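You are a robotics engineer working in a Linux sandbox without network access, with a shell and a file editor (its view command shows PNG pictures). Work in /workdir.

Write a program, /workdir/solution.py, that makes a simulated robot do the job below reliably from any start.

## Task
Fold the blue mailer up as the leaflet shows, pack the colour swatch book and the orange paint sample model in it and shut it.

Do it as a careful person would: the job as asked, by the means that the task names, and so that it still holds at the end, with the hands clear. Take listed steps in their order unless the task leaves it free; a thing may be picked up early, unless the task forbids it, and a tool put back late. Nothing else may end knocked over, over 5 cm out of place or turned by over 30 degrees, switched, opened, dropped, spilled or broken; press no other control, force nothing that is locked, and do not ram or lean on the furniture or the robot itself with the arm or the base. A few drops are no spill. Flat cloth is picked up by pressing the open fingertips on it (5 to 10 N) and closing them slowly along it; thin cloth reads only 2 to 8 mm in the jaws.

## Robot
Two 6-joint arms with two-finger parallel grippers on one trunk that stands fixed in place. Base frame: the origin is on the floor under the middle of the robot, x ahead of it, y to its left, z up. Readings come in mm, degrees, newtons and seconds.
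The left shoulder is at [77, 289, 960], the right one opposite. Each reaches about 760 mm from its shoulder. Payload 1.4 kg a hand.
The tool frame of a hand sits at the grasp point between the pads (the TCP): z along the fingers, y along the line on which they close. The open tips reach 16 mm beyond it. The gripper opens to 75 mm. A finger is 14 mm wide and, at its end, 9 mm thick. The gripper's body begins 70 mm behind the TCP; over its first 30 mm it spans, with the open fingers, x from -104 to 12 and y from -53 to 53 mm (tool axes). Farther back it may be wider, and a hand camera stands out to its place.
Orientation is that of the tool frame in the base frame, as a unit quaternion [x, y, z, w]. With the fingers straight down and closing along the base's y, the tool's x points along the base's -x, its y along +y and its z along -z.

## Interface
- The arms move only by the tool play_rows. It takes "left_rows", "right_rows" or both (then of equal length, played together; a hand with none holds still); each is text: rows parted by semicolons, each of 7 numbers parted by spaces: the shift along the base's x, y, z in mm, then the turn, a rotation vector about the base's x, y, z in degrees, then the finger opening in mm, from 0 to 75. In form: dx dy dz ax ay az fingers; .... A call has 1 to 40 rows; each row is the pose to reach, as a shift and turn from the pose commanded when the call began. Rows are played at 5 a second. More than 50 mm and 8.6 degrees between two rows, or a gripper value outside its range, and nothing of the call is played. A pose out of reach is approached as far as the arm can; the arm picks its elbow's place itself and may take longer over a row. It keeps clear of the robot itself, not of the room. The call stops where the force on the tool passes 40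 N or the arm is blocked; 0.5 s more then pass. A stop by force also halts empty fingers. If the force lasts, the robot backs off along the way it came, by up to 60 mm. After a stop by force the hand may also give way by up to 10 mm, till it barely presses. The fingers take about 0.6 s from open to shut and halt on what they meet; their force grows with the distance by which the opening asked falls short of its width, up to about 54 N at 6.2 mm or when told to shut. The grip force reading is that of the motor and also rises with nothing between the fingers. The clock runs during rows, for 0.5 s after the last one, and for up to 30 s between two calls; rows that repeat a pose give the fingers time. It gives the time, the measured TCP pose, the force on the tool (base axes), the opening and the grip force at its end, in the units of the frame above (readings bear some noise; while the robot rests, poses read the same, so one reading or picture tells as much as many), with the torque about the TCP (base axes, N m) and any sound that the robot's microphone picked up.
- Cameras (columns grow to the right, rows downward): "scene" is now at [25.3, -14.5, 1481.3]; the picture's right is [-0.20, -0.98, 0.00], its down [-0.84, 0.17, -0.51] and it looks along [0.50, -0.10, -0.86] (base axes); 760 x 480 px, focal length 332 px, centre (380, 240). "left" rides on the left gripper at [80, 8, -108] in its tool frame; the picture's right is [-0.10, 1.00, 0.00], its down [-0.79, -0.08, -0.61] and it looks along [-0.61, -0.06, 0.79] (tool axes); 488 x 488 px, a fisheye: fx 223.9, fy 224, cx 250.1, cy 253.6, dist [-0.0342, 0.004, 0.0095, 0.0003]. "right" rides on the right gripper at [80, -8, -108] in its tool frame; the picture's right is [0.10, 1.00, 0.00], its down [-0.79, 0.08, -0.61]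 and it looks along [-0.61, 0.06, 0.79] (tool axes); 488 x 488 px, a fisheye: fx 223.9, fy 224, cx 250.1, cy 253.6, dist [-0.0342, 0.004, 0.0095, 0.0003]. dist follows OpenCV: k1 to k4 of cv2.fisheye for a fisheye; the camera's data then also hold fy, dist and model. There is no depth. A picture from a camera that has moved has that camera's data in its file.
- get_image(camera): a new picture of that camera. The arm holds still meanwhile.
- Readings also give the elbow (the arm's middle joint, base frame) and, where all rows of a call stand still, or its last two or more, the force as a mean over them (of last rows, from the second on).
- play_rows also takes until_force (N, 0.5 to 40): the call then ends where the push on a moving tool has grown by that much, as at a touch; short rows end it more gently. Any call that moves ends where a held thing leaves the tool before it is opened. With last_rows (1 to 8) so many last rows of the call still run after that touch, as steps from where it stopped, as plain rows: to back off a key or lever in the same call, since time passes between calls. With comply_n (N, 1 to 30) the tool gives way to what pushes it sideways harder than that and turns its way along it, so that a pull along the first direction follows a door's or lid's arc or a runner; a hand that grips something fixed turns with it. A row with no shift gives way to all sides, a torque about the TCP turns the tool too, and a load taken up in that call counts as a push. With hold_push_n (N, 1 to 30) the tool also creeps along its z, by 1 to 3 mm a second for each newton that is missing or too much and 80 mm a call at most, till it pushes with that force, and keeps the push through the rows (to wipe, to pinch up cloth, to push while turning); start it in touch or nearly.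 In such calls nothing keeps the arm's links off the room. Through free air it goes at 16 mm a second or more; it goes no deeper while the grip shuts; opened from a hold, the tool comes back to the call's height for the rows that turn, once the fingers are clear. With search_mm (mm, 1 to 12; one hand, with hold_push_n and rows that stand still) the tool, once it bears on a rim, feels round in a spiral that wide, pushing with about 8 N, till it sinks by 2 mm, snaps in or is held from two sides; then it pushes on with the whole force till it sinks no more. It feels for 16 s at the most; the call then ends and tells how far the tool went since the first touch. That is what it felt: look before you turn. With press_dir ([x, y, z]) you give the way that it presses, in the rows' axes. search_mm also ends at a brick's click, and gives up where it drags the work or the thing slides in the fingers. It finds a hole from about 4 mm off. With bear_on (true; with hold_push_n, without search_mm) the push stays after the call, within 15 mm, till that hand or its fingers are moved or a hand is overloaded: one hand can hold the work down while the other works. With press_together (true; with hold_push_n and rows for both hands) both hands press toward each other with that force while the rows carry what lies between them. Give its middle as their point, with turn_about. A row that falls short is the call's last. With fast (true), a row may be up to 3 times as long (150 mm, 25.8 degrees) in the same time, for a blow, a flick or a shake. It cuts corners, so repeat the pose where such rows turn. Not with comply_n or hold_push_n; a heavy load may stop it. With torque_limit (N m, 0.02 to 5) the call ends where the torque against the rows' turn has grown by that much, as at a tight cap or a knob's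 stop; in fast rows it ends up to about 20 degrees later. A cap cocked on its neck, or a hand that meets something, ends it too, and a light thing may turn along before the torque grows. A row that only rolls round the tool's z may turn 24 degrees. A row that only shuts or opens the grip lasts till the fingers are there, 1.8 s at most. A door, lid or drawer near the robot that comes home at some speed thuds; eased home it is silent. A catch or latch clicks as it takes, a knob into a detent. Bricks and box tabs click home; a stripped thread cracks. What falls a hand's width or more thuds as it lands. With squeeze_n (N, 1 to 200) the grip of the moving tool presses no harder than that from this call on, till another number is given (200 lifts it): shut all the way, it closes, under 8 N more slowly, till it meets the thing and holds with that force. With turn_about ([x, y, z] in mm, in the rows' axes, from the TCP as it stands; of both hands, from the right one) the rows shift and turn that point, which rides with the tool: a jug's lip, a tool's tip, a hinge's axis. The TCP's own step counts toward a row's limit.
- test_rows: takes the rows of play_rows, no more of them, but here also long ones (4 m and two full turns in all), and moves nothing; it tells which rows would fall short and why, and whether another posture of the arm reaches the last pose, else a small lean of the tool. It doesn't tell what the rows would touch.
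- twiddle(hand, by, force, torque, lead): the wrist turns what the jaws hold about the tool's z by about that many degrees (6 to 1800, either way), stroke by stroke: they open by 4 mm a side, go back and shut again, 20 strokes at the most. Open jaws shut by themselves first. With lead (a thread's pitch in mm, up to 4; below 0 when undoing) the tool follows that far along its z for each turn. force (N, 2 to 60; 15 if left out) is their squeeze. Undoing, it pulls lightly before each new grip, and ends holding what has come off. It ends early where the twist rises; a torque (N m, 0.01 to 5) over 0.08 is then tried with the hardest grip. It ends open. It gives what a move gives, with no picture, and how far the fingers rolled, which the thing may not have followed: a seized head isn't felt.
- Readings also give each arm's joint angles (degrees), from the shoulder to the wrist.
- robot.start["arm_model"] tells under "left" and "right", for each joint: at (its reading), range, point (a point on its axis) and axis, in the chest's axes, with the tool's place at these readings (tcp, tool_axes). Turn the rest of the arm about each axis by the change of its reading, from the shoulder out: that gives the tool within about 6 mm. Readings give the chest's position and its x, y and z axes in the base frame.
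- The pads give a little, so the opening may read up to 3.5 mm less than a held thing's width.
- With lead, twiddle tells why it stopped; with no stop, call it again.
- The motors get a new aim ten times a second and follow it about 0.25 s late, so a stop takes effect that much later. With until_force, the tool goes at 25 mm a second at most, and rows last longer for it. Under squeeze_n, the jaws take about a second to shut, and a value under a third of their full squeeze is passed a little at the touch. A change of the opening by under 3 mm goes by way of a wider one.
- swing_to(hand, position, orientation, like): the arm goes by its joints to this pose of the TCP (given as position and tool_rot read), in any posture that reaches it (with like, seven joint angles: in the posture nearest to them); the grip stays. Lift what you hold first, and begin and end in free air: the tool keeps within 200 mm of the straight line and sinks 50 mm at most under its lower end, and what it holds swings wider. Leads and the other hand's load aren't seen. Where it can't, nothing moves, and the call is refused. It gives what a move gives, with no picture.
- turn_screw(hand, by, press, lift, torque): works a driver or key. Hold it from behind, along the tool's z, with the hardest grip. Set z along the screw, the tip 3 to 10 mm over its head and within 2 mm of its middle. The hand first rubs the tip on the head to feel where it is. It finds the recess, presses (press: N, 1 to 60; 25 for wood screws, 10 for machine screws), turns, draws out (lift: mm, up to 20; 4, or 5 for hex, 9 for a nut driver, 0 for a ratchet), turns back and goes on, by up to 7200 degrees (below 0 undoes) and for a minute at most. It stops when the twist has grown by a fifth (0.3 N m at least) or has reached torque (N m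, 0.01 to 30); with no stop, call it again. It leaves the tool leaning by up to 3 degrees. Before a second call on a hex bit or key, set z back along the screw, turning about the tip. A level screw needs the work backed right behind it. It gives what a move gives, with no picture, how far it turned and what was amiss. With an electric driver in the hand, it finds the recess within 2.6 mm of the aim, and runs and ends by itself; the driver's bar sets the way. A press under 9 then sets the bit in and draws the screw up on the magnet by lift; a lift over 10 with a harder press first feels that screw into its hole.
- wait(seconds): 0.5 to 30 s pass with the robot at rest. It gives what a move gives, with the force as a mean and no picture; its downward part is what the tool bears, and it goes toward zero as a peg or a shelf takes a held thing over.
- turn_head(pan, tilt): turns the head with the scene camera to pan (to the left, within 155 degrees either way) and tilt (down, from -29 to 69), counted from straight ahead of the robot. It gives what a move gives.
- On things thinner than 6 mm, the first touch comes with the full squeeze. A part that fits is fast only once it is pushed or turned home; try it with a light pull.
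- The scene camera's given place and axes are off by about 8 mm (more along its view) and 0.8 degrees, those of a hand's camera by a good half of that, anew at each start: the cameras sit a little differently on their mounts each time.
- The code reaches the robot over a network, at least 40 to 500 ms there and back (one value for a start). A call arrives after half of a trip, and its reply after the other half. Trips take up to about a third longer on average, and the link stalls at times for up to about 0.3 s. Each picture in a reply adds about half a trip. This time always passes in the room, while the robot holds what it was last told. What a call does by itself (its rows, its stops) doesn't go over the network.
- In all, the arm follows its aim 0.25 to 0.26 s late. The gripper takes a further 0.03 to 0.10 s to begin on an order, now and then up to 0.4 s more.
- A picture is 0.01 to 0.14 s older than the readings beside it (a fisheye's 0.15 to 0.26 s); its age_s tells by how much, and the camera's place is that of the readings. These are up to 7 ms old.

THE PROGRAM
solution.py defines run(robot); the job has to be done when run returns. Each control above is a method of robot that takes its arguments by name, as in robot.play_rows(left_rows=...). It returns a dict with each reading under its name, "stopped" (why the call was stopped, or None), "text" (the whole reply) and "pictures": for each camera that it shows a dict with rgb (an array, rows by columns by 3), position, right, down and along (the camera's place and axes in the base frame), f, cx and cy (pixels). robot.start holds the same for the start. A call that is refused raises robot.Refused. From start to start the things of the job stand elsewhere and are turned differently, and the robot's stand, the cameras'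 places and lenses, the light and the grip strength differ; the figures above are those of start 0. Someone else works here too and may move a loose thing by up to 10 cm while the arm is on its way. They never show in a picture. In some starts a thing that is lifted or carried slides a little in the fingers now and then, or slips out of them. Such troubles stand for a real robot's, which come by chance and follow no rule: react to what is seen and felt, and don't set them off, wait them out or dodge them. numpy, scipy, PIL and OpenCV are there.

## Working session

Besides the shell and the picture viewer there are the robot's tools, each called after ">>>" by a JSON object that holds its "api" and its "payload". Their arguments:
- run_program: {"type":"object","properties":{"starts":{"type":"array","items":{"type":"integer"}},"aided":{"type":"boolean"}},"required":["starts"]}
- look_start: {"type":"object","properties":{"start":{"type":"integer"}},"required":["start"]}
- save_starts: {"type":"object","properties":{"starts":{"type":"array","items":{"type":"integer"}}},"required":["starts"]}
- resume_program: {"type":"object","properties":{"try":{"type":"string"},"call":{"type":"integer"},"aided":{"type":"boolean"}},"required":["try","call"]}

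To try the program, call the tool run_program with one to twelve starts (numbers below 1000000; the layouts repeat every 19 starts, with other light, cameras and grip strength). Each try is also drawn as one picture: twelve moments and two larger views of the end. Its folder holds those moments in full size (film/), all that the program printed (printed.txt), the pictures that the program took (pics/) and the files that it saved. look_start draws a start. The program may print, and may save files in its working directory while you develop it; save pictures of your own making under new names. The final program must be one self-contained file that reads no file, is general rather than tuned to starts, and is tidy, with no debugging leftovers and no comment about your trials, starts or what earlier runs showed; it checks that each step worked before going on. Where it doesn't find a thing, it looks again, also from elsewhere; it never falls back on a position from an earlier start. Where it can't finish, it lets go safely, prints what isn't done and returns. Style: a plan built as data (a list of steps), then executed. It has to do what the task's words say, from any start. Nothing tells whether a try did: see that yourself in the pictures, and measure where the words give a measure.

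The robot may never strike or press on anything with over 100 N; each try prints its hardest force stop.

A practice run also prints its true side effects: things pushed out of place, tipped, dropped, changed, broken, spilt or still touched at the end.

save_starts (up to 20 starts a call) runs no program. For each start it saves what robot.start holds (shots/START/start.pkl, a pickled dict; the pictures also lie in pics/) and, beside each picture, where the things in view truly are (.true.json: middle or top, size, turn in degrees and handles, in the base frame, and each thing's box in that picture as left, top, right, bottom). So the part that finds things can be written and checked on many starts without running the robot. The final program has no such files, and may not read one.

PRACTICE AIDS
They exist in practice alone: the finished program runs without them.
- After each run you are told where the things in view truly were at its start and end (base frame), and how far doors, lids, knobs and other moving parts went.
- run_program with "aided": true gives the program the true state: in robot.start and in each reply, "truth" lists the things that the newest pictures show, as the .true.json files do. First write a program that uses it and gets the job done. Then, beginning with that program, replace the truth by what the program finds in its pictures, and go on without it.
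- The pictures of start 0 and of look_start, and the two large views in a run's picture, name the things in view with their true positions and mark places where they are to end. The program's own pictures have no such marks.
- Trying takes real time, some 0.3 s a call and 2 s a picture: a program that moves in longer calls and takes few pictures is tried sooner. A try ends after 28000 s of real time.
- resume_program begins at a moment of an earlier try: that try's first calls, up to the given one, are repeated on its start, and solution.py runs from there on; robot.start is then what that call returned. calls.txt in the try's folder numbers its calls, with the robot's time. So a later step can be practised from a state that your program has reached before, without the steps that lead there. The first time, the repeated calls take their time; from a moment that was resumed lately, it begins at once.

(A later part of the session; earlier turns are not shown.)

```bash
cd /workdir; cat job.py
```

```text
from ways import *

# ---------------------------------------------------------------- the job

SEEN = .55  # a picture agrees with the belief if this share of the edges lies where it should
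PICK_GAP = 64


class Job(Rig):
    def __init__(self, robot):
        super().__init__(robot)
        self.hinge = self.radius = self.angle = self.rise = self.site = self.picked_at = None
        self.rests = dict.fromkeys([*PANELS], 0)  # the angles that creases spring back to
        self.shunned = []  # places of the mailer at which the present step has failed

    def note(self, tag, hand=None):
        pass

    # ------------------------------------------------------------ looking

    def expect(self, name, angle, spread):
        self.belief.assume(Belief.CREASE[name], angle, spread)

    def crease(self, name):
        return self.belief.angles[name]

    def doubt_folds(self):
        self.belief.doubt([Belief.CREASE[name] for name in CREASES if self.crease(name) > 10], 12)

    def look(self, camera):
        """Corrects the belief by a picture. If that of a hand's camera tells too little, the scene camera has to agree."""
        self.track()
        self.belief.loosen(camera)
        view = self.view(camera)
        belief = self.belief.seen(view)
        if belief.share < SEEN + (.1 if camera in HANDS else .3):
            self.belief.doubt(Belief.PLACE, vec(8, 8, 3))
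            if camera not in HANDS:
                self.doubt_folds()
            belief = max(belief, self.belief.sought(view, 48, 12), key=lambda trial: trial.merit + 10 * (trial is belief))
        if belief.share > SEEN + min(np.linalg.norm((belief.place - self.belief.place)[:2]) / 200, .22):
            self.belief = belief
            self.anchor()
        elif camera in HANDS:
            self.look('scene')
        else:
            raise Trouble('the mailer is not where it should be')

    def views(self, middle):
        """Pictures of the table round a point, taken from one place after another."""
        for pan in (5, -15, 20):
            self.call('turn_head', pan=pan, tilt=60)
            yield self.view('scene')
        for hand in set(HANDS) - {self.holder}:
            self.travel(hand, overlook(hand, middle, self.belief.frames()), np.eye(4))
            self.belief.loosen(hand)
            view = self.view(hand)
            self.park(hand)
            yield view

    def find_mailer(self, reach=150, turn=60):
        """Searches for the mailer, and for more and more of its creases, until a picture agrees."""
        self.belief.doubt(Belief.PLACE, vec(reach, reach, turn) / 2)
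        for view in self.views(self.belief.place):
            belief = self.belief.sought(view, reach, turn)
            if belief.share > SEEN + .2:
                self.belief = belief
                return view
            reach, turn = 330, max(turn, 84)
            self.doubt_folds()
        raise Trouble('the mailer is not to be found')

    def find_item(self, name, middle):
        """The place of the book or the model: near this middle if it is there, else anywhere on the table."""
        for view in self.views(middle):
            camera = self.belief.camera(view)[0]
            for window in [middle] + [vec(self.site.front + 200, y) for y in (-250, 0, 250)]:
                place, score = match_item(view, camera, name, vec(*window[:2], 0), 160)
                if score > .45 and self.site.front < place[0] < self.site.back + 40:
                    return place
        raise Trouble(f'the {name} is not to be found')

    def survey(self):
        """Finds the mailer and the room round it, and learns how each arm's readings are off."""
        self.belief.mean[Belief.PLACE] = 430, 130, 0
        for hand in HANDS:
            self.park(hand)
        view = self.find_mailer(330, 180)
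        camera = self.belief.camera(view)[0]
        tray = match_item(view, camera, 'model', vec(450, -100, 0), 300)[0][:2]
        self.site = find_site(view, camera, self.belief.frames(), tray)
        tray = (self.find_item('model', tray) + self.find_item('book', tray))[:2] / 2
        self.site = find_site(view, camera, self.belief.frames(), tray)
        for hand in (RIGHT, LEFT):
            self.travel(hand, overlook(hand, self.belief.place, self.belief.frames()), np.eye(4))
            self.look(hand)
            self.park(hand)

    def shows(self, creases, spare):
        """Whether these creases are seen to be folded far enough, with this much to spare."""
        if any(self.belief.spread(name) > 4 for name in creases):
            for hand in set(HANDS) - {self.holder}:
                self.park(hand)
        self.look('scene')
        return all(self.crease(name) >= least + spare for name, least in creases.items())

    def back_off(self):
        """Lets go and takes both hands away."""
        for hand in list(self.loads):
            with suppress(Trouble):
                self.put_back(hand)
        holder, self.holder, self.loads = self.holder, None, {}
        if holder:
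            self.belief.doubt([Belief.CREASE[name] for name in carried_by(self.hinge.name)[-2:]], 15)
        hands = sorted(HANDS, key=lambda hand: hand == holder)
        for hand in hands:
            with suppress(Trouble):
                self.regain(hand)
            here, way_out = self.read(hand), self.hinge.depth(self.radius) + 24 if hand == holder else 80
            if here.tip[2] < TABLE + 170 or hand == holder:
                here = here._replace(gap=30 if hand == holder else 75 * (here.gap > 4))
                with suppress(Trouble):
                    self.play(hand, [here] * 3, squeeze_n=200)
                with suppress(Trouble):
                    self.play(hand, [here._replace(tip=here.tip + 10 * Z - way_out * here.axes[:, 2])])
        for hand in hands * 2:
            with suppress(Trouble):
                self.park(hand)

    def recover(self, creases):
        """Gets clear of the mailer and finds it again, with these creases in doubt."""
        self.back_off()
        for name in ('lid', 'flap'):
            self.expect(name, min(self.crease(name), self.rests[name]), 4 + 8 * (self.crease(name) > 10))
        self.belief.doubt([Belief.CREASE[name] for name in CREASES if {name, PANELS[name].parent} & set(creases)], 25)
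        self.find_mailer()

    # ------------------------------------------------------------ choosing where to work

    def released(self, name):
        """The angle that a crease will have once no hand holds it."""
        held = self.holder and name in carried_by(self.hinge.name)[-2:] and name not in self.belief.locked
        return min(max(self.crease(name), 0), self.rests[name]) if held else self.crease(name)

    def grips(self):
        """The pinches by which the mailer can be carried as it is now."""
        front, back, lid, flap = map(self.released, ('front', 'back', 'lid', 'flap'))
        grips = []
        if self.holder:
            angle = max(self.released(self.hinge.name), SCOOP * (self.hinge.name == 'front'))
            grips.append(Grip(self.holder, self.hinge.at({'back': back, 'lid': lid}), angle, self.radius, self.held_way))
        for hand in HANDS:
            if min(self.crease(side + ' wing') for side in HANDS) > 50:
                grips += [Grip(hand, hinge, flap, FLAP_GRIP) for hinge in flap_hinges(hand, lid)]
                continue
            if min(self.crease(side + ' outer') for side in HANDS) < 80:
                grips += [Grip(hand, hinge, max(front, SCOOP), WALL_GRIP) for hinge in wall_need(hand, 0).options]
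            if back > 38:
                grips += [Grip(hand, hinge, lid, LID_GRIP) for hinge in lid_hinges(hand, back, self.crease(hand + ' wing') < 20)]
        return grips

    def crowding(self, places):
        shunned = [(abs(places - place)[:, :2].max(1) < 40) & (abs(wrap(places - place)[:, 2]) < 16) for place in self.shunned]
        return self.site.crowding(self.belief.angles, places) + 40 * sum(shunned)

    def room(self, needs):
        return min((need.rooms(self.belief.place[None]).max() for need in needs), default=99)

    def prospect(self, need):
        """How well a need can be met here or at a place nearby."""
        moves = lattice([(-90, 90), (-180, 180), (-60, 60)], 30)
        places = self.belief.place + moves
        return (np.minimum(need.rooms(places).max(0), 14) - abs(moves) @ vec(.02, .02, .05) - .4 * self.crowding(places)).max()

    def settle(self, hold, *needs, any_grip=False):
        """Brings the mailer to where these needs are met, and has it held as asked or not at all."""
        for _ in range(5):
            self.track()
            grips, held = self.grips(), 0 if self.holder else None
            fit = bool(hold) and self.holder == hold.hand and (
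                any_grip or self.hinge in hold.options and self.radius < GRIP[self.hinge.name] + 1)
            if fit and not self.shunned and self.room([hold._replace(options=[self.hinge]), *needs]) > 10:
                return
            route, room = plan_move(self.belief.place, grips, held, hold, needs, self.crowding, not fit)
            self.note('station %s %.0f c%.0f/%.0f %s' % (np.int32(route[-1][1]), room, self.crowding(route[-1][1][None])[0], self.crowding(vec(*[p for _, p in route])).max(), [k and int(k) for k, _ in itertools.groupby(n for n, _ in route)]))
            if room < -4:
                raise Trouble('there is no place at which the hands reach the work')
            carried = [place for _, place in itertools.takewhile(lambda stop: stop[0] == held, route)]
            if len(carried) > 1:
                self.park(OTHER[self.holder])
                self.carry(carried)
            route = route[len(carried):]
            if route and self.holder:
                self.let_go()
                route = route[1:]
            if not route:
                return
            grip = grips[route[0][0]]
            self.park(OTHER[grip.hand])
            self.pinch(grip.hand, grip.hinge, grip.radius, SCOOP if grip.hinge.name == 'front' else -90)
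        raise Trouble('the mailer does not come to its place')

    def slide(self, needs):
        """Pushes the flat blank to where one of these needs is met."""
        def room(places):
            return np.max([need.rooms(places).max(0) for need in needs], 0)

        for number in range(8):
            if room(self.belief.place[None])[0] > (2 if number else -2):
                return
            push = plan_push(self.belief.place, lambda places: np.minimum(room(places), 9) - .3 * self.crowding(places), self.site)
            if push is None:
                return
            need = max((push.need(hand, self.site) for hand in HANDS), key=lambda need: self.room([need]))
            hand, option = need.hand, need.best(self.belief.place)
            start = push.way(option, -RUN_UP)
            self.note('station push %s %s %s %.0f -> %s' % (push, hand, option, self.room([need]), push.outcome(self.belief.place[None])[0]))
            self.travel(hand, start.but(55 * Z))
            self.look(hand)
            self.go(hand, start.but(22 * Z))
            self.ease(hand, start.but(12 * Z), start.but(4 * Z))
            self.go(hand, start.but(press=4), start.but(press=4), *[push.way(option, push.length + 10, 4)] * 3, steady=True, shift=12)
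            self.note('pushed %s' % np.round(push.outcome(self.belief.place[None])[0]), hand)
            end = push.way(option, push.length - 14)
            self.go(hand, end.but(press=3), end.but(55 * Z), steady=True, shift=18)
            self.belief.mean[Belief.PLACE] = push.outcome(self.belief.place[None])[0]
            self.park(hand)
            self.find_mailer()
            self.note('found')

    # ------------------------------------------------------------ holding the mailer by a panel

    def lift_edge(self, hand, hinge, touch, first):
        """Breaks the crease of a flat panel, so that its edge stays a little off the table."""
        def pose(lean, gap, press=0):
            return straddle(hinge, 8, lean, gap, press)

        start = pose(-2, 75)
        self.travel(hand, start.but(55 * Z))
        self.look(hand)
        self.go(hand, start.but(22 * Z))
        self.ease(hand, start.but(12 * Z))
        for _ in range(3 * touch):
            misses = self.touch_down(hand, start)
            self.note('touch %s' % np.round(misses, 1), hand)
            self.go(hand, start.but(9 * Z), steady=True)
            if np.abs(misses).max() < 4:
                break
        self.ease(hand, start.but(6 * Z), start.but(3 * Z))
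        self.go(hand, start.but(press=2), *[pose(first, 75, 20)] * 2, steady=True, shift=10)

        def squeezing(lean, width):
            way = pose(lean, width, 20)
            return way._replace(at=way.tip, pad=0, gap=0)

        self.go(hand, *[squeezing(first, hinge.width + 8)] * 3, steady=True, squeeze_n=12)
        width = self.opening(hand)
        self.note('squeezed %.1f' % self.reading[hand + '_finger_force'], hand)
        if width > hinge.width + (1 if touch else -5):
            ways = [squeezing(lean, width) for lean in steps(first + 1.5, 40, 5)]
            ways = ways[:5] + [way for way in ways[5:] if reach_room(hand, self.belief.place[None], [way])[0] > 2]
            with suppress(Trouble):
                self.go(hand, *ways, *ways[-1:] * 6, steady=True)
            self.note('lift %.1f' % self.reading[hand + '_finger_force'], hand)
            lean = np.arcsin(self.where(hand).axes[:, 2] @ hinge.out) / RAD
            with suppress(Trouble):
                self.go(hand, pose(lean, 75, 8), pose(.6 * lean, 75, 4), pose(.3 * lean, 75), turn=5, squeeze_n=200)
            self.go(hand, pose(0, 75).but(45 * Z))
            self.expect(hinge.name, 20, 8)
        else:
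            self.go(hand, squeezing(0, width).but(press=0), squeezing(0, width).but(20 * Z, press=0), start.but(45 * Z), squeeze_n=200)
        self.belief.doubt(Belief.PLACE, vec(6, 6, 3))

    def scoop(self, hand, hinge):
        """Pinches a panel whose edge is a little off the table."""
        self.travel(hand, hinge.way(hinge.width + 14, 30, SCOOP, 40, pad=-1))
        self.look(hand)
        rest = min(self.crease(hinge.name), SCOOP)
        over = np.clip((hinge.width * sin(rest) - 6 - hinge.corner) / sin(SCOOP) + hinge.corner, 6, 24)

        def lower_finger(angle, gap=None):
            gap = over * np.tan((SCOOP - angle) * RAD) + CARD if gap is None else gap
            return hinge.way(hinge.width * cos(angle) - over * cos(SCOOP), hinge.width * sin(angle) - over * sin(SCOOP) - 1,
                             SCOOP, gap, pad=-1)

        start = lower_finger(rest, 40)
        self.go(hand, start.but(26 * hinge.out + 12 * Z))
        self.ease(hand, start.but(24 * hinge.out + 4 * Z), start.but(14 * hinge.out + Z), start)
        self.note('scoop %.0f' % over, hand)
        self.go(hand, lower_finger(rest, lower_finger(rest).gap + 8), *map(lower_finger, np.linspace(rest, SCOOP, 5)),
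< truncated lines 291-439 >
...wing_lid(88, 0, .6 * press, rise)
        else:
            self.bend(angle, press, rise)

    def fold_ear(self, side, end):
        def pose(angle, out=0, up=0):
            return behind_ear(end, self.crease(end), angle).but(vec(-out, 0, up)).on(side)

        if end == 'back':
            self.settle(*back_ear_needs(side))
            self.swing_lid(87, LID_BACK * (self.crease(OTHER[side] + ' outer') < 80), 6)
        else:
            self.hold_side(side)
            self.lean_out(side, 88, LID_HOLD)
        self.travel(side, pose(-15, 45, 20))
        self.look(side)
        start = min(self.crease(f'{side} {end} ear') - 15, max(self.crease(f'{side} {end} ear') - 25, -15))
        self.go(side, pose(start, 25), pose(start))
        self.ease(side, *map(pose, steps(start + 5, EAR_FOLD, 16)))
        self.wait(7)
        self.note('ear held', side)
        self.ease(side, pose(EAR_FOLD - 25), pose(EAR_FOLD - 55), keep=.5)
        self.go(side, *map(pose, steps(EAR_FOLD - 55, 45, 15)), pose(45, 25, 10), pose(45, 50, 30))
        self.expect(f'{side} {end} ear', 80, 10)
        if end == 'back':
            self.swing_lid(86 if self.crease(OTHER[side] + ' outer') > 80 else 74, 5)
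        self.look(side)

    def raise_side(self, side):
        def beside(x, z):
            return at_side(x, z, 48, forward=0).on(side)

        self.hold_side(side)
        self.travel(side, beside(-240, 35))
        self.look(side)
        self.lean_out(side, 70, rise=70)
        self.go(side, beside(-235, 18), beside(-188, 18))
        self.lean_out(side, 76, press=LID_HOLD)
        self.ease(side, *[under_side(a).on(side) for a in steps(15, 65, 11)])
        self.lean_out(side, 90, HOLD)
        self.ease(side, *[under_side(a).on(side) for a in steps(65, 92, 13)])
        self.wait(3)
        self.note('side up', side)
        self.go(side, *[under_side(a).on(side) for a in steps(90, 28, 12)], under_side(28).but(-30 * X).on(side))
        for name, angle, spread in (('outer', 48, 8), ('top', 3, 4), ('inner', 2, 3)):
            self.expect(f'{side} {name}', angle, spread)
        self.look(side)

    def roll_side(self, side):
        def stroke(z, gap=0, press=0):
            return at_side(-85, z, 0, gap).but(press=press).on(side)

        self.settle(*roll_needs(side))
        self.swing_lid(89, -2, 5)
        start = min(self.crease(side + ' outer') - 20, 40)
        self.travel(side, under_side(start).but(-30 * X).on(side))
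        self.look(side)
        self.note('upright', side)
        self.go(side, under_side(start).on(side))
        self.ease(side, *[under_side(a).on(side) for a in steps(start + 5, 90, 13)])
        self.ease(side, *[rolling(a).on(side) for a in steps(0, 90, 16)])
        self.swing_lid(UPRIGHT, -3, 5)
        for name, angle, spread in (('outer', 88, 8), ('top', 85, 8), ('inner', 12, 6)):
            self.expect(f'{side} {name}', angle, spread)
        self.look(side)
        self.note('roll 90', side)
        if self.crease(side + ' outer') < 68:
            raise Trouble(f'the {side} wall has slipped off the finger')
        self.ease(side, *[rolling(a).on(side) for a in steps(90, 160, 13)])
        self.note('roll 160', side)
        self.heard = ''
        self.go(side, rolling(169).but(press=5).on(side), rolling(178).but(press=8).on(side), *[stroke(21, 0, 10)] * 3, steady=True, shift=8)
        self.note('closed', side)
        for squeeze in (8, 12, 18):
            if 'click' not in self.heard:
                self.go(side, stroke(19, 15), stroke(19, 15), stroke(32, 15), stroke(32, 15))
                self.go(side, *[stroke(32)] * 4, stroke(28, 0, 10), *[stroke(24, 0, 20)] * 2, squeeze_n=squeeze, shift=10)
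                self.note('stroke', side)
                self.go(side, *[stroke(24, 0, 20)] * 3, squeeze_n=200)
        self.go(side, stroke(19), stroke(19, 30), stroke(19, 30), stroke(19, 30), stroke(90, 30))
        for name, angle in (('outer', 90), ('top', 87), ('inner', 93)):
            self.expect(f'{side} {name}', angle, 3 if 'click' in self.heard else 16)
        self.look(side)

    def pick(self, hand, option, name, place):
        """Takes the book or the model from where it lies, the fingertips next to its foot and clear of the tray's rim."""
        def pose(up, gap=0, aside=5):
            across = spin(Z * place[2]) @ Y
            at = vec(*place[:2], TRAY_FLOOR + up) + across * np.copysign(1, across[:2] @ (self.site.tray - place[:2])) * aside
            return item_grip(option, at, place[2], gap)

        (length, width, height), best = ITEMS[name], .3
        for aside in (5, 55, -45, 5):  # a glint on the thing moves with the camera
            if best > .55 or reach_room(hand, np.zeros((1, 3)), [pose(75 - TABLE, PICK_GAP, aside)])[0] < -4:
                continue
            self.travel(hand, pose(75, PICK_GAP, aside), np.eye(4))
            self.belief.loosen(hand)
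            view = self.view(hand)
            near, far = (match_item(view, self.belief.camera(view)[0], name, place, *span) for span in ((20, 0), (130, 90)))
            found, score = near if near[1] > far[1] - .15 else (far[0], min(far[1], .54))
            move = vec(*(found - place)[:2], wrap(2 * (found - place)[2]) / 2)
            self.note('item %.2f %.2f %s' % (near[1], far[1], np.round(move)))
            if score > best:
                place, best = place + move, score
        if best == .3:
            raise Trouble(f'the {hand} camera does not find the {name}')
        self.travel(hand, pose(75, PICK_GAP), np.eye(4))
        self.picked_at = pose(2)
        self.go(hand, *[self.local(pose(up, PICK_GAP)) for up in (70, 37)])
        self.ease(hand, *[self.local(pose(up, PICK_GAP)) for up in (29, 22, 8)])
        self.go(hand, *[self.local(pose(0, PICK_GAP)).but(press=2)] * 2, steady=True, shift=8)
        self.note('down', hand)
        self.go(hand, *[self.local(pose(1))] * 6, steady=True, squeeze_n=30)
        if abs(self.opening(hand) - width) > 8:
            raise Trouble(f'the {name} is not in the {hand} hand')
        thing = lattice([(-length / 2, length / 2), (-width / 2, width / 2), (-2, height)], 15)
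        self.loads[hand] = thing @ spin(Z * place[2]).T @ self.true_frame(hand)[:3, :3]
        self.go(hand, *[self.local(pose(up)) for up in (45, 95)], shift=20)
        self.note('picked', hand)

    def put_back(self, hand):
        """Sets a carried thing down where it was taken from."""
        self.check_grips()
        self.travel(hand, self.picked_at.but(90 * Z), np.eye(4))
        self.go(hand, self.local(self.picked_at.but(30 * Z)))
        self.ease(hand, *[self.local(self.picked_at.but(up * Z)) for up in (20, 0)])
        del self.loads[hand]
        self.go(hand, *[self.local(self.picked_at.but(up * Z, gap=PICK_GAP - 8)) for up in (0, 0, 0, 70)], steady=True, squeeze_n=200)

    def pack(self, name):
        """Lays the book in the middle of the mailer, or the model on the book."""
        def pose(shift, gap=0):
            return item_grip(setting, rest + shift, 0, gap)

        for hand in set(HANDS) - {self.holder}:
            self.park(hand)
        place, gap = self.find_item(name, self.site.tray), ITEMS[name][1] + 9
        rest = vec(0, -4, CARD / 2 + 1 + (ITEMS['book'][2] if name == 'model' else 0))
        need = max((pack_need(hand, vec(*place[:2], TRAY_FLOOR + 8), place[2], rest) for hand in HANDS), key=self.prospect)
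        self.settle(None, need)
        hand, (taking, setting) = need.hand, need.best(self.belief.place)
        self.note('station %s %s %s' % (hand, taking, setting))
        self.park(OTHER[hand])
        self.look('scene')
        self.pick(hand, taking, name, place)
        self.travel(hand, pose(vec(0, -35, 88)))
        self.look(hand)
        self.go(hand, pose(vec(0, -8, 81)))
        self.ease(hand, pose(vec(0, -3, 73)), pose(30 * Z), pose(2 * Z))
        self.note('SET', hand)
        del self.loads[hand]
        self.go(hand, *[pose(up * Z, gap) for up in (2, 2, 2, 73)], pose(vec(0, -35, 98), gap), steady=True, squeeze_n=200)
        self.park(hand)

    def holds(self, name):
        """Whether the book or the model is seen to lie in the mailer."""
        self.look('scene')
        return any(share_in_mailer(view, self.belief.camera(view)[0], self.belief.pose, name) > .3
                   for view in self.views(self.belief.place))

    def fold_wing(self, side):
        def pose(angle, out=0):
            return behind_wing(self.belief.angles, angle).but(-out * X).on(side)

        self.settle(*wing_needs(side, self.belief.angles))
        self.swing_lid(88, 0, 6)
        self.travel(side, pose(-20, 45))
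        self.look(side)
        start = max(self.crease(f'{side} wing') - 30, -20)
        self.go(side, pose(start, 25), pose(start))
        self.ease(side, *map(pose, steps(start + 5, WING_FOLD, 16)))
        self.wait(7)
        self.note('wing held', side)
        self.ease(side, pose(WING_FOLD - 25), pose(WING_FOLD - 55), keep=.5)
        self.go(side, *map(pose, steps(WING_FOLD - 55, 55, 15)), pose(55, 60))
        self.expect(f'{side} wing', 92, 10)
        self.look(side)

    def fold_flap(self):
        """Breaks the flap's crease; the hand that has the best reach for it also tucks it in."""
        def needs(hand):
            return flap_need(hand), tuck_need(hand), backstop_need(OTHER[hand], self.site)

        hand = max(HANDS, key=lambda hand: min(map(self.prospect, needs(hand))))
        self.settle(*needs(hand))
        self.park(OTHER[hand])
        self.bend(FLAP_RAISE, 5)
        self.wait(4)
        self.note('flap held', hand)
        self.let_go()
        self.look(hand)

    def pinch_ridge(self, hand, option):
        """Folds the flap toward the lid, between the fingertips."""
        def pose(flap, spare):
            return astride(option, self.crease('back'), self.crease('lid'), flap, spare).on(hand)

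        self.travel(hand, pose(self.crease('flap') - 10, 25).but(35 * Z))
        self.look(hand)
        self.go(hand, pose(self.crease('flap') - 12, 25).but(12 * Z))
        for angle in steps(self.crease('flap') - 12, FLAP_FOLD, 14):
            self.ease(hand, pose(angle, np.interp(angle, [70, 112], [20, 0])))
        self.rests['flap'] = .62 * FLAP_FOLD
        self.expect('flap', FLAP_FOLD - 5, 5.5)
        self.note('ridge', hand)
        self.look_along_ridge(hand)

    def look_along_ridge(self, hand):
        """Finds how far the pinched lid has come: where it lags, the mailer has slid on before the hand."""
        def guess(angle):
            slid = LID_DEPTH * (sin(lid) - sin(angle)) * self.belief.pose[:2, 1]
            return self.belief.guess(free, (*self.belief.place[:2] - slid, angle))

        self.belief.loosen(hand)
        self.belief.doubt(Belief.CREASE['lid'], 4)
        view, lid, free = self.view(hand), self.crease('lid'), [0, 1, Belief.CREASE['lid']]
        belief = max((self.belief.fitted(view, guess(angle), free) for angle in np.arange(lid + 8, -9, -8)),
                     key=lambda trial: trial.merit)
        if belief.share < SEEN - .1:
            raise Trouble('the lid is not between the fingers')
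        self.belief = belief
        self.note('looked %.0f %.0f %.2f' % (self.crease('lid'), self.crease('flap'), belief.share), hand)

    def lower_lid(self, hand, option, goal):
        self.rests['lid'] = max(self.rests['lid'], .5 * goal)
        for angle in steps(self.crease('lid'), goal, 9):
            self.ease(hand, astride(option, 90, angle, FLAP_FOLD).on(hand))
            self.note('  arc %.0f' % angle, hand)
        self.expect('lid', goal - 8, 5)
        self.expect('flap', FLAP_FOLD + 7, 5)
        self.belief.doubt(Belief.PLACE, vec(3, 5, 2))

    def break_lid(self, hand, option):
        """Breaks the lid's crease, while the other hand keeps the mailer from sliding."""
        other = OTHER[hand]
        stand = backstop(backstop_need(other, self.site).best(self.belief.place)).on(other)
        self.park(hand)
        self.travel(other, stand.but(BACKSTOP_OFF))
        self.look(other)
        self.go(other, stand.but(vec(0, -20, 22)))
        self.ease(other, stand.but(vec(0, -12, 10)), stand.but(vec(0, -5, 5)), stand.but(vec(0, 1, 4)))
        self.go(other, *[stand.but(Y, press=8)] * 2, steady=True)
        self.belief.doubt(Belief.PLACE, vec(3, 3, 1))
        self.pinch_ridge(hand, option)
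        self.lower_lid(hand, option, LID_BROKEN - 12)
        with suppress(Trouble):  # the hands may be too near each other for the rest
            self.lower_lid(hand, option, LID_BROKEN)
        self.wait(2)
        self.note('backstop', other)
        self.go(other, stand.but(3 * Z), stand.but(vec(0, -35, 8)), stand.but(BACKSTOP_OFF))
        self.park(other)
        self.look_along_ridge(hand)

    def tuck(self, hand, option):
        """Lowers the lid by its pinched ridge, so that the flap passes inside the front wall."""
        if self.crease('lid') < 25:
            self.break_lid(hand, option)
        else:
            self.park(OTHER[hand])
            self.pinch_ridge(hand, option)
        for goal in (LID_BROKEN + 3, LID_TUCKED):
            self.lower_lid(hand, option, goal)
            self.look_along_ridge(hand)
            if self.crease('lid') < goal - 21:
                raise Trouble('the lid does not come down')
        self.lower_lid(hand, option, LID_TUCKED + 3)
        self.go(hand, *[shutting(option, LID_SEATED, 3, self.aims[hand].gap).on(hand)] * 2, steady=True, shift=8, turn=4)
        self.note('  turned', hand)
        self.ease(hand, shutting(option, LID_SEATED + 2, 0, self.aims[hand].gap).on(hand), shutting(option, LID_SEATED + 3).on(hand))
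        self.note('  opened', hand)

    def shut(self):
        """Tucks the flap in, unless it is in, and presses the lid down."""
        def pose(angle, press=0):
            return shutting(option, angle, press).on(hand)

        def needs(hand):
            return [tuck_need(hand), backstop_need(OTHER[hand], self.site)][:2 if self.crease('lid') < 25 else 1]

        hand = max(HANDS, key=lambda hand: self.room(needs(hand)))
        if self.room(needs(hand)) < -3 and self.crease('lid') < 25:
            self.settle(None, *needs(hand))
        option = tuck_need(hand).best(self.belief.place)
        if self.crease('lid') < LID_TUCKED:
            self.tuck(hand, option)
        else:
            self.travel(hand, pose(self.crease('lid') - 10).but(25 * Z))
            self.look(hand)
            self.go(hand, pose(self.crease('lid') - 10), pose(LID_SEATED), shift=10)
        self.ease(hand, pose(90))
        self.go(hand, *[pose(91, 10)] * 2)
        self.wait(20)
        self.note('shut', hand)
        self.go(hand, pose(91), pose(80), pose(55), pose(55).but(40 * Z), shift=14)
        self.expect('lid', 80, 15)
        self.expect('flap', 90, 5.5)
        self.look(hand)
        self.note('seen %.0f' % self.crease('lid'), hand)
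        self.park(hand)
        self.wait(10)
```

```bash
cd /workdir; sed -n 288,442p job.py; cat plan.py
```

```text
        self.ease(hand, start.but(24 * hinge.out + 4 * Z), start.but(14 * hinge.out + Z), start)
        self.note('scoop %.0f' % over, hand)
        self.go(hand, lower_finger(rest, lower_finger(rest).gap + 8), *map(lower_finger, np.linspace(rest, SCOOP, 5)),
                *[lower_finger(SCOOP, 0)] * 3, steady=True, shift=15)
        self.grasped(hand, hinge, SCOOP, hinge.width - over)

    def pinch(self, hand, hinge, radius, least=-90):
        """Pinches a panel that stands up."""
        depth, gap = hinge.depth(radius), 30 if hinge.name == 'front' else 48
        entry = hinge.at(self.belief.angles).grip(max(self.crease(hinge.name), least), radius, gap + 14).but(back=depth + 26)
        self.travel(hand, entry.but(-40 * Y * (hinge.name != 'front')))  # seen edge-on, a panel does not show its angle
        self.look(hand)
        hinge, angle = hinge.at(self.belief.angles), max(self.crease(hinge.name), least)
        self.go(hand, *[hinge.grip(angle, radius, gap + 14).but(back=depth + extra) for extra in (24, 10)],
                hinge.grip(angle, radius, gap), *[hinge.grip(angle, radius, opening) for opening in (20, 0, 0, 0)])
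        self.grasped(hand, hinge, angle, radius)

    def take(self, hand, hinge):
        """Pinches a panel next to the table, flat or raised."""
        for attempt in range(4):
            if self.crease(hinge.name) > 42:
                return self.pinch(hand, hinge, hinge.width - 36, SCOOP)
            if self.crease(hinge.name) > (23, 23, 17, 11)[attempt]:
                return self.scoop(hand, hinge)
            flat = self.crease(hinge.name) < 4
            self.lift_edge(hand, hinge, flat, (-3.5, -2, -4.5, -1)[attempt] if flat else -4.5)
            self.look(hand)
        raise Trouble(f'the {hinge.name} panel stays flat')

    def grasped(self, hand, hinge, angle, radius):
        self.note('pinch', hand)
        if self.opening(hand) < EMPTY:
            raise Trouble(f'the {hand} hand missed the {hinge.name} panel')
        self.holder, self.hinge, self.radius, self.angle, self.rise = hand, hinge, radius, angle, 0
        self.held_way = hinge.grip(angle, radius)
        for name in carried_by(hinge.name)[-2:]:
            self.rests[name] = max(self.rests[name], self.crease(name))
        self.anchor()
        self.held_error *= (*hinge.line[:2], 0)  # the pinch draws the card into line with the fingers

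    def bend(self, angle, press=0, rise=0, under=None):
        """Turns the held panel about its crease, and the panel that bears it to the angle under."""
        def hinge(bearing):
            return self.hinge.at({**self.hinge.angles, parent: bearing})

        parent = PANELS[self.hinge.name].parent
        start = vec(self.hinge.angles.get(parent, 0), self.angle, self.rise)
        end = vec(start[0] if under is None else under, angle, rise)
        way = hinge(end[0]).grip(angle, self.radius)
        self.go(self.holder, *[hinge(b).grip(a, self.radius, 0, min(press, 4)).but(up * Z) for b, a, up in steps(start, end, 6, 6, 20)],
                *[way.but(rise * Z, press=press)] * 2)
        self.hinge, self.angle, self.rise, self.held_way = hinge(end[0]), angle, rise, way
        for name, value in ((self.hinge.name, angle), (parent, under)):
            if value is not None:
                self.expect(name, value, 4)
                self.rests[name] = max(self.rests[name], .6 * value)

    def swing_lid(self, back, lid=0, press=0, rise=0):
        self.bend(lid, press, rise, back)

    def poses_along(self, places, start):
        """The mailer's frames along a route, smoothed and begun at this place."""
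        places = vec(*places[:1] * 2, *places, *places[-1:] * 2)
        places[:, 2] = np.unwrap(places[:, 2], period=360)
        places = (places[:-2] + places[1:-1] + places[2:]) / 3 - places[0] + start
        return [place_frame(place, self.belief.mean[Belief.HEIGHT]) for place in places]

    def carry(self, places):
        poses = self.poses_along(places, self.held_place())
        self.play(self.holder, [self.aim(self.holder, self.held_way.but(4 * Z), pose) for pose in poses] +
                  [self.aim(self.holder, self.held_way, poses[-1])] * 2)
        self.track()
        self.belief.doubt(Belief.PLACE, vec(4, 4, 2))

    def let_go(self, angle=None):
        name = self.hinge.name
        angle = angle or max(self.released(name), SCOOP * (name == 'front'))
        self.bend(angle, under=self.released('back') if name == 'lid' else None)
        self.track()
        hand, hinge, radius = self.holder, self.hinge, self.radius
        self.go(hand, *[hinge.grip(angle, radius, gap) for gap in (8, 22, 30, 30)])
        self.holder = None
        self.go(hand, hinge.grip(angle, radius, 30).but(back=hinge.depth(radius) + 24))
        self.expect(name, angle, 8)
        self.belief.doubt(Belief.PLACE, vec(3, 3, 1.5))

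    # ------------------------------------------------------------ the folds

    def fold_front(self):
        needs = [front_need(hand, self.site) for hand in HANDS]
        if not self.holder:
            if self.crease('front') < 4:
                self.slide(needs)
            need = max(needs, key=lambda need: self.room([need]))
            self.take(need.hand, need.best(self.belief.place))
        hand = self.holder
        self.bend(80)
        self.settle(wall_need(hand, 70, 110, FRONT_FOLD + 3), any_grip=True)
        self.bend(FRONT_FOLD, 5)
        self.wait(8)
        self.note('over', hand)
        self.bend(80)
        for side in HANDS:  # the ears have met the table
            self.expect(f'{side} front ear', -10, 4)

    def fold_back(self, hand=LEFT):
        """Raises the back wall with one hand, while the other one keeps the base down."""
        def pose(angle):
            return under_flap(toward, angle).on(side)

        side, needs = OTHER[hand], back_needs(hand)
        self.settle(*needs)
        hinge, toward = (need.best(self.belief.place) for need in needs[1:3])
        outward = -SIGN[side] * X
        self.travel(side, pose(0).but(65 * outward + 35 * Z))
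        self.look(side)
        self.bend(45, rise=100)
        self.go(side, pose(0).but(50 * outward + 12 * Z), pose(0).but(8 * Z))
        self.ease(side, pose(0))
        self.let_go(WALL_LOW)
        self.travel(hand, presser(hinge).but(65 * Z))
        self.go(hand, presser(hinge).but(20 * Z))
        self.go(hand, presser(hinge, 4), presser(hinge, HOLD), presser(hinge, HOLD), shift=12)
        self.note('press', hand)
        with suppress(Trouble):
            for angle in steps(10, BACK_RAISE, 12):
                self.ease(side, pose(angle))
        self.wait(5)
        self.note('back held', side)
        self.go(side, *map(pose, steps(angle - 8, 35, 10)), pose(35).but(70 * outward))
        self.go(hand, presser(hinge, 3), presser(hinge).but(65 * Z))
        self.expect('back', 50, 8)
        self.belief.doubt(Belief.PLACE, vec(5, 5, 3))
        self.look(side)

    def set_back(self, hand=RIGHT):
        """Bends the back wall far over, so that it stays up."""
        self.settle(lid_need(hand, (60, 0), (80, 0)))
        self.swing_lid(80)
        self.settle(lid_need(hand, (80, 0), (115, 0), (BACK_FOLD, -5)))
        self.swing_lid(BACK_FOLD, -5, 4)
        self.wait(9)
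        self.note('back over', hand)
        self.swing_lid(80)

    def hold_side(self, side):
        self.settle(*side_needs(side, self.crease(OTHER[side] + ' outer') > 80))

    def lean_out(self, side, angle, press=0, rise=0):
        """Leans the front wall out, unless the other side already holds it upright."""
        if self.hinge.name == 'lid':
            self.swing_lid(88, 0, .6 * press, rise)
        else:
            self.bend(angle, press, rise)

from job import *

# ---------------------------------------------------------------- the plan


class Step(NamedTuple):
    name: str
    action: object
    arguments: tuple = ()
    creases: dict = {}  # the least angles at which the step has to leave them
    spare: float = 0    # it is done over once if they stand less than this beyond those
    packs: str = ''
    locks: dict = {}    # the angles and spreads of the creases that stay put after it

    def worked(self, job, first):
        return job.holds(self.packs) if self.packs else job.shows(self.creases, self.spare * first)


def side_steps(side):
    return [Step(f'{side} back ear', Job.fold_ear, (side, 'back'), {f'{side} back ear': 58}, 14),
            Step(f'{side} front ear', Job.fold_ear, (side, 'front'), {f'{side} front ear': 58}, 14),
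            Step(f'{side} outer wall', Job.raise_side, (side,), {f'{side} outer': 27}),
            Step(f'{side} inner wall', Job.roll_side, (side,), {f'{side} outer': 78, f'{side} inner': 75}, locks={
                'front': (85.5, 1.5), 'back': (88, 2), f'{side} front ear': (89.5, .5), f'{side} back ear': (89.5, .5),
                f'{side} outer': (89.5, .5), f'{side} top': (84, 3), f'{side} inner': (95, 3)})]


PLAN = [Step('survey', Job.survey),
        Step('front wall', Job.fold_front, (), {'front': 55}, 8),
        Step('back wall', Job.fold_back, (), {'back': 38}),
        Step('back wall upright', Job.set_back, (), {'back': 62}, 8),
        *side_steps(LEFT),
        *side_steps(RIGHT),
        Step('swatch book', Job.pack, ('book',), packs='book'),
        Step('paint sample', Job.pack, ('model',), packs='model'),
        *[Step(f'{side} wing', Job.fold_wing, (side,), {f'{side} wing': 74}, 8, locks={f'{side} wing': (91, 3)})
          for side in (RIGHT, LEFT)],
        Step('flap', Job.fold_flap, (), {'flap': 34}),
        Step('lid', Job.shut, (), {'lid': 81})]
ATTEMPTS = 5


def carry_out(job, step):
    """Does a step until it is seen to have worked; after trouble it lets go and finds the mailer anew."""
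    troubled, job.shunned = False, []
    for attempt in range(ATTEMPTS):
        try:
            if troubled and job.site:
                job.recover(step.creases)
                if (step.creases or step.packs) and step.worked(job, True):
                    return True
            if attempt > 1:
                job.shunned.append(job.belief.place)
            troubled = False
            step.action(job, *step.arguments)
            if step.worked(job, attempt == 0):
                return True
        except Trouble as trouble:
            print(f'{step.name}: {trouble}')
            troubled = True
    return False


def run(robot):
    job = Job(robot)
    for number, step in enumerate(PLAN):
        if not carry_out(job, step):
            print('Not done:', ', '.join(left.name for left in PLAN[number:]))
            break
        job.belief.locked.update(step.locks)
    else:
        print('The mailer is folded, packed and shut.')
    job.back_off()
```

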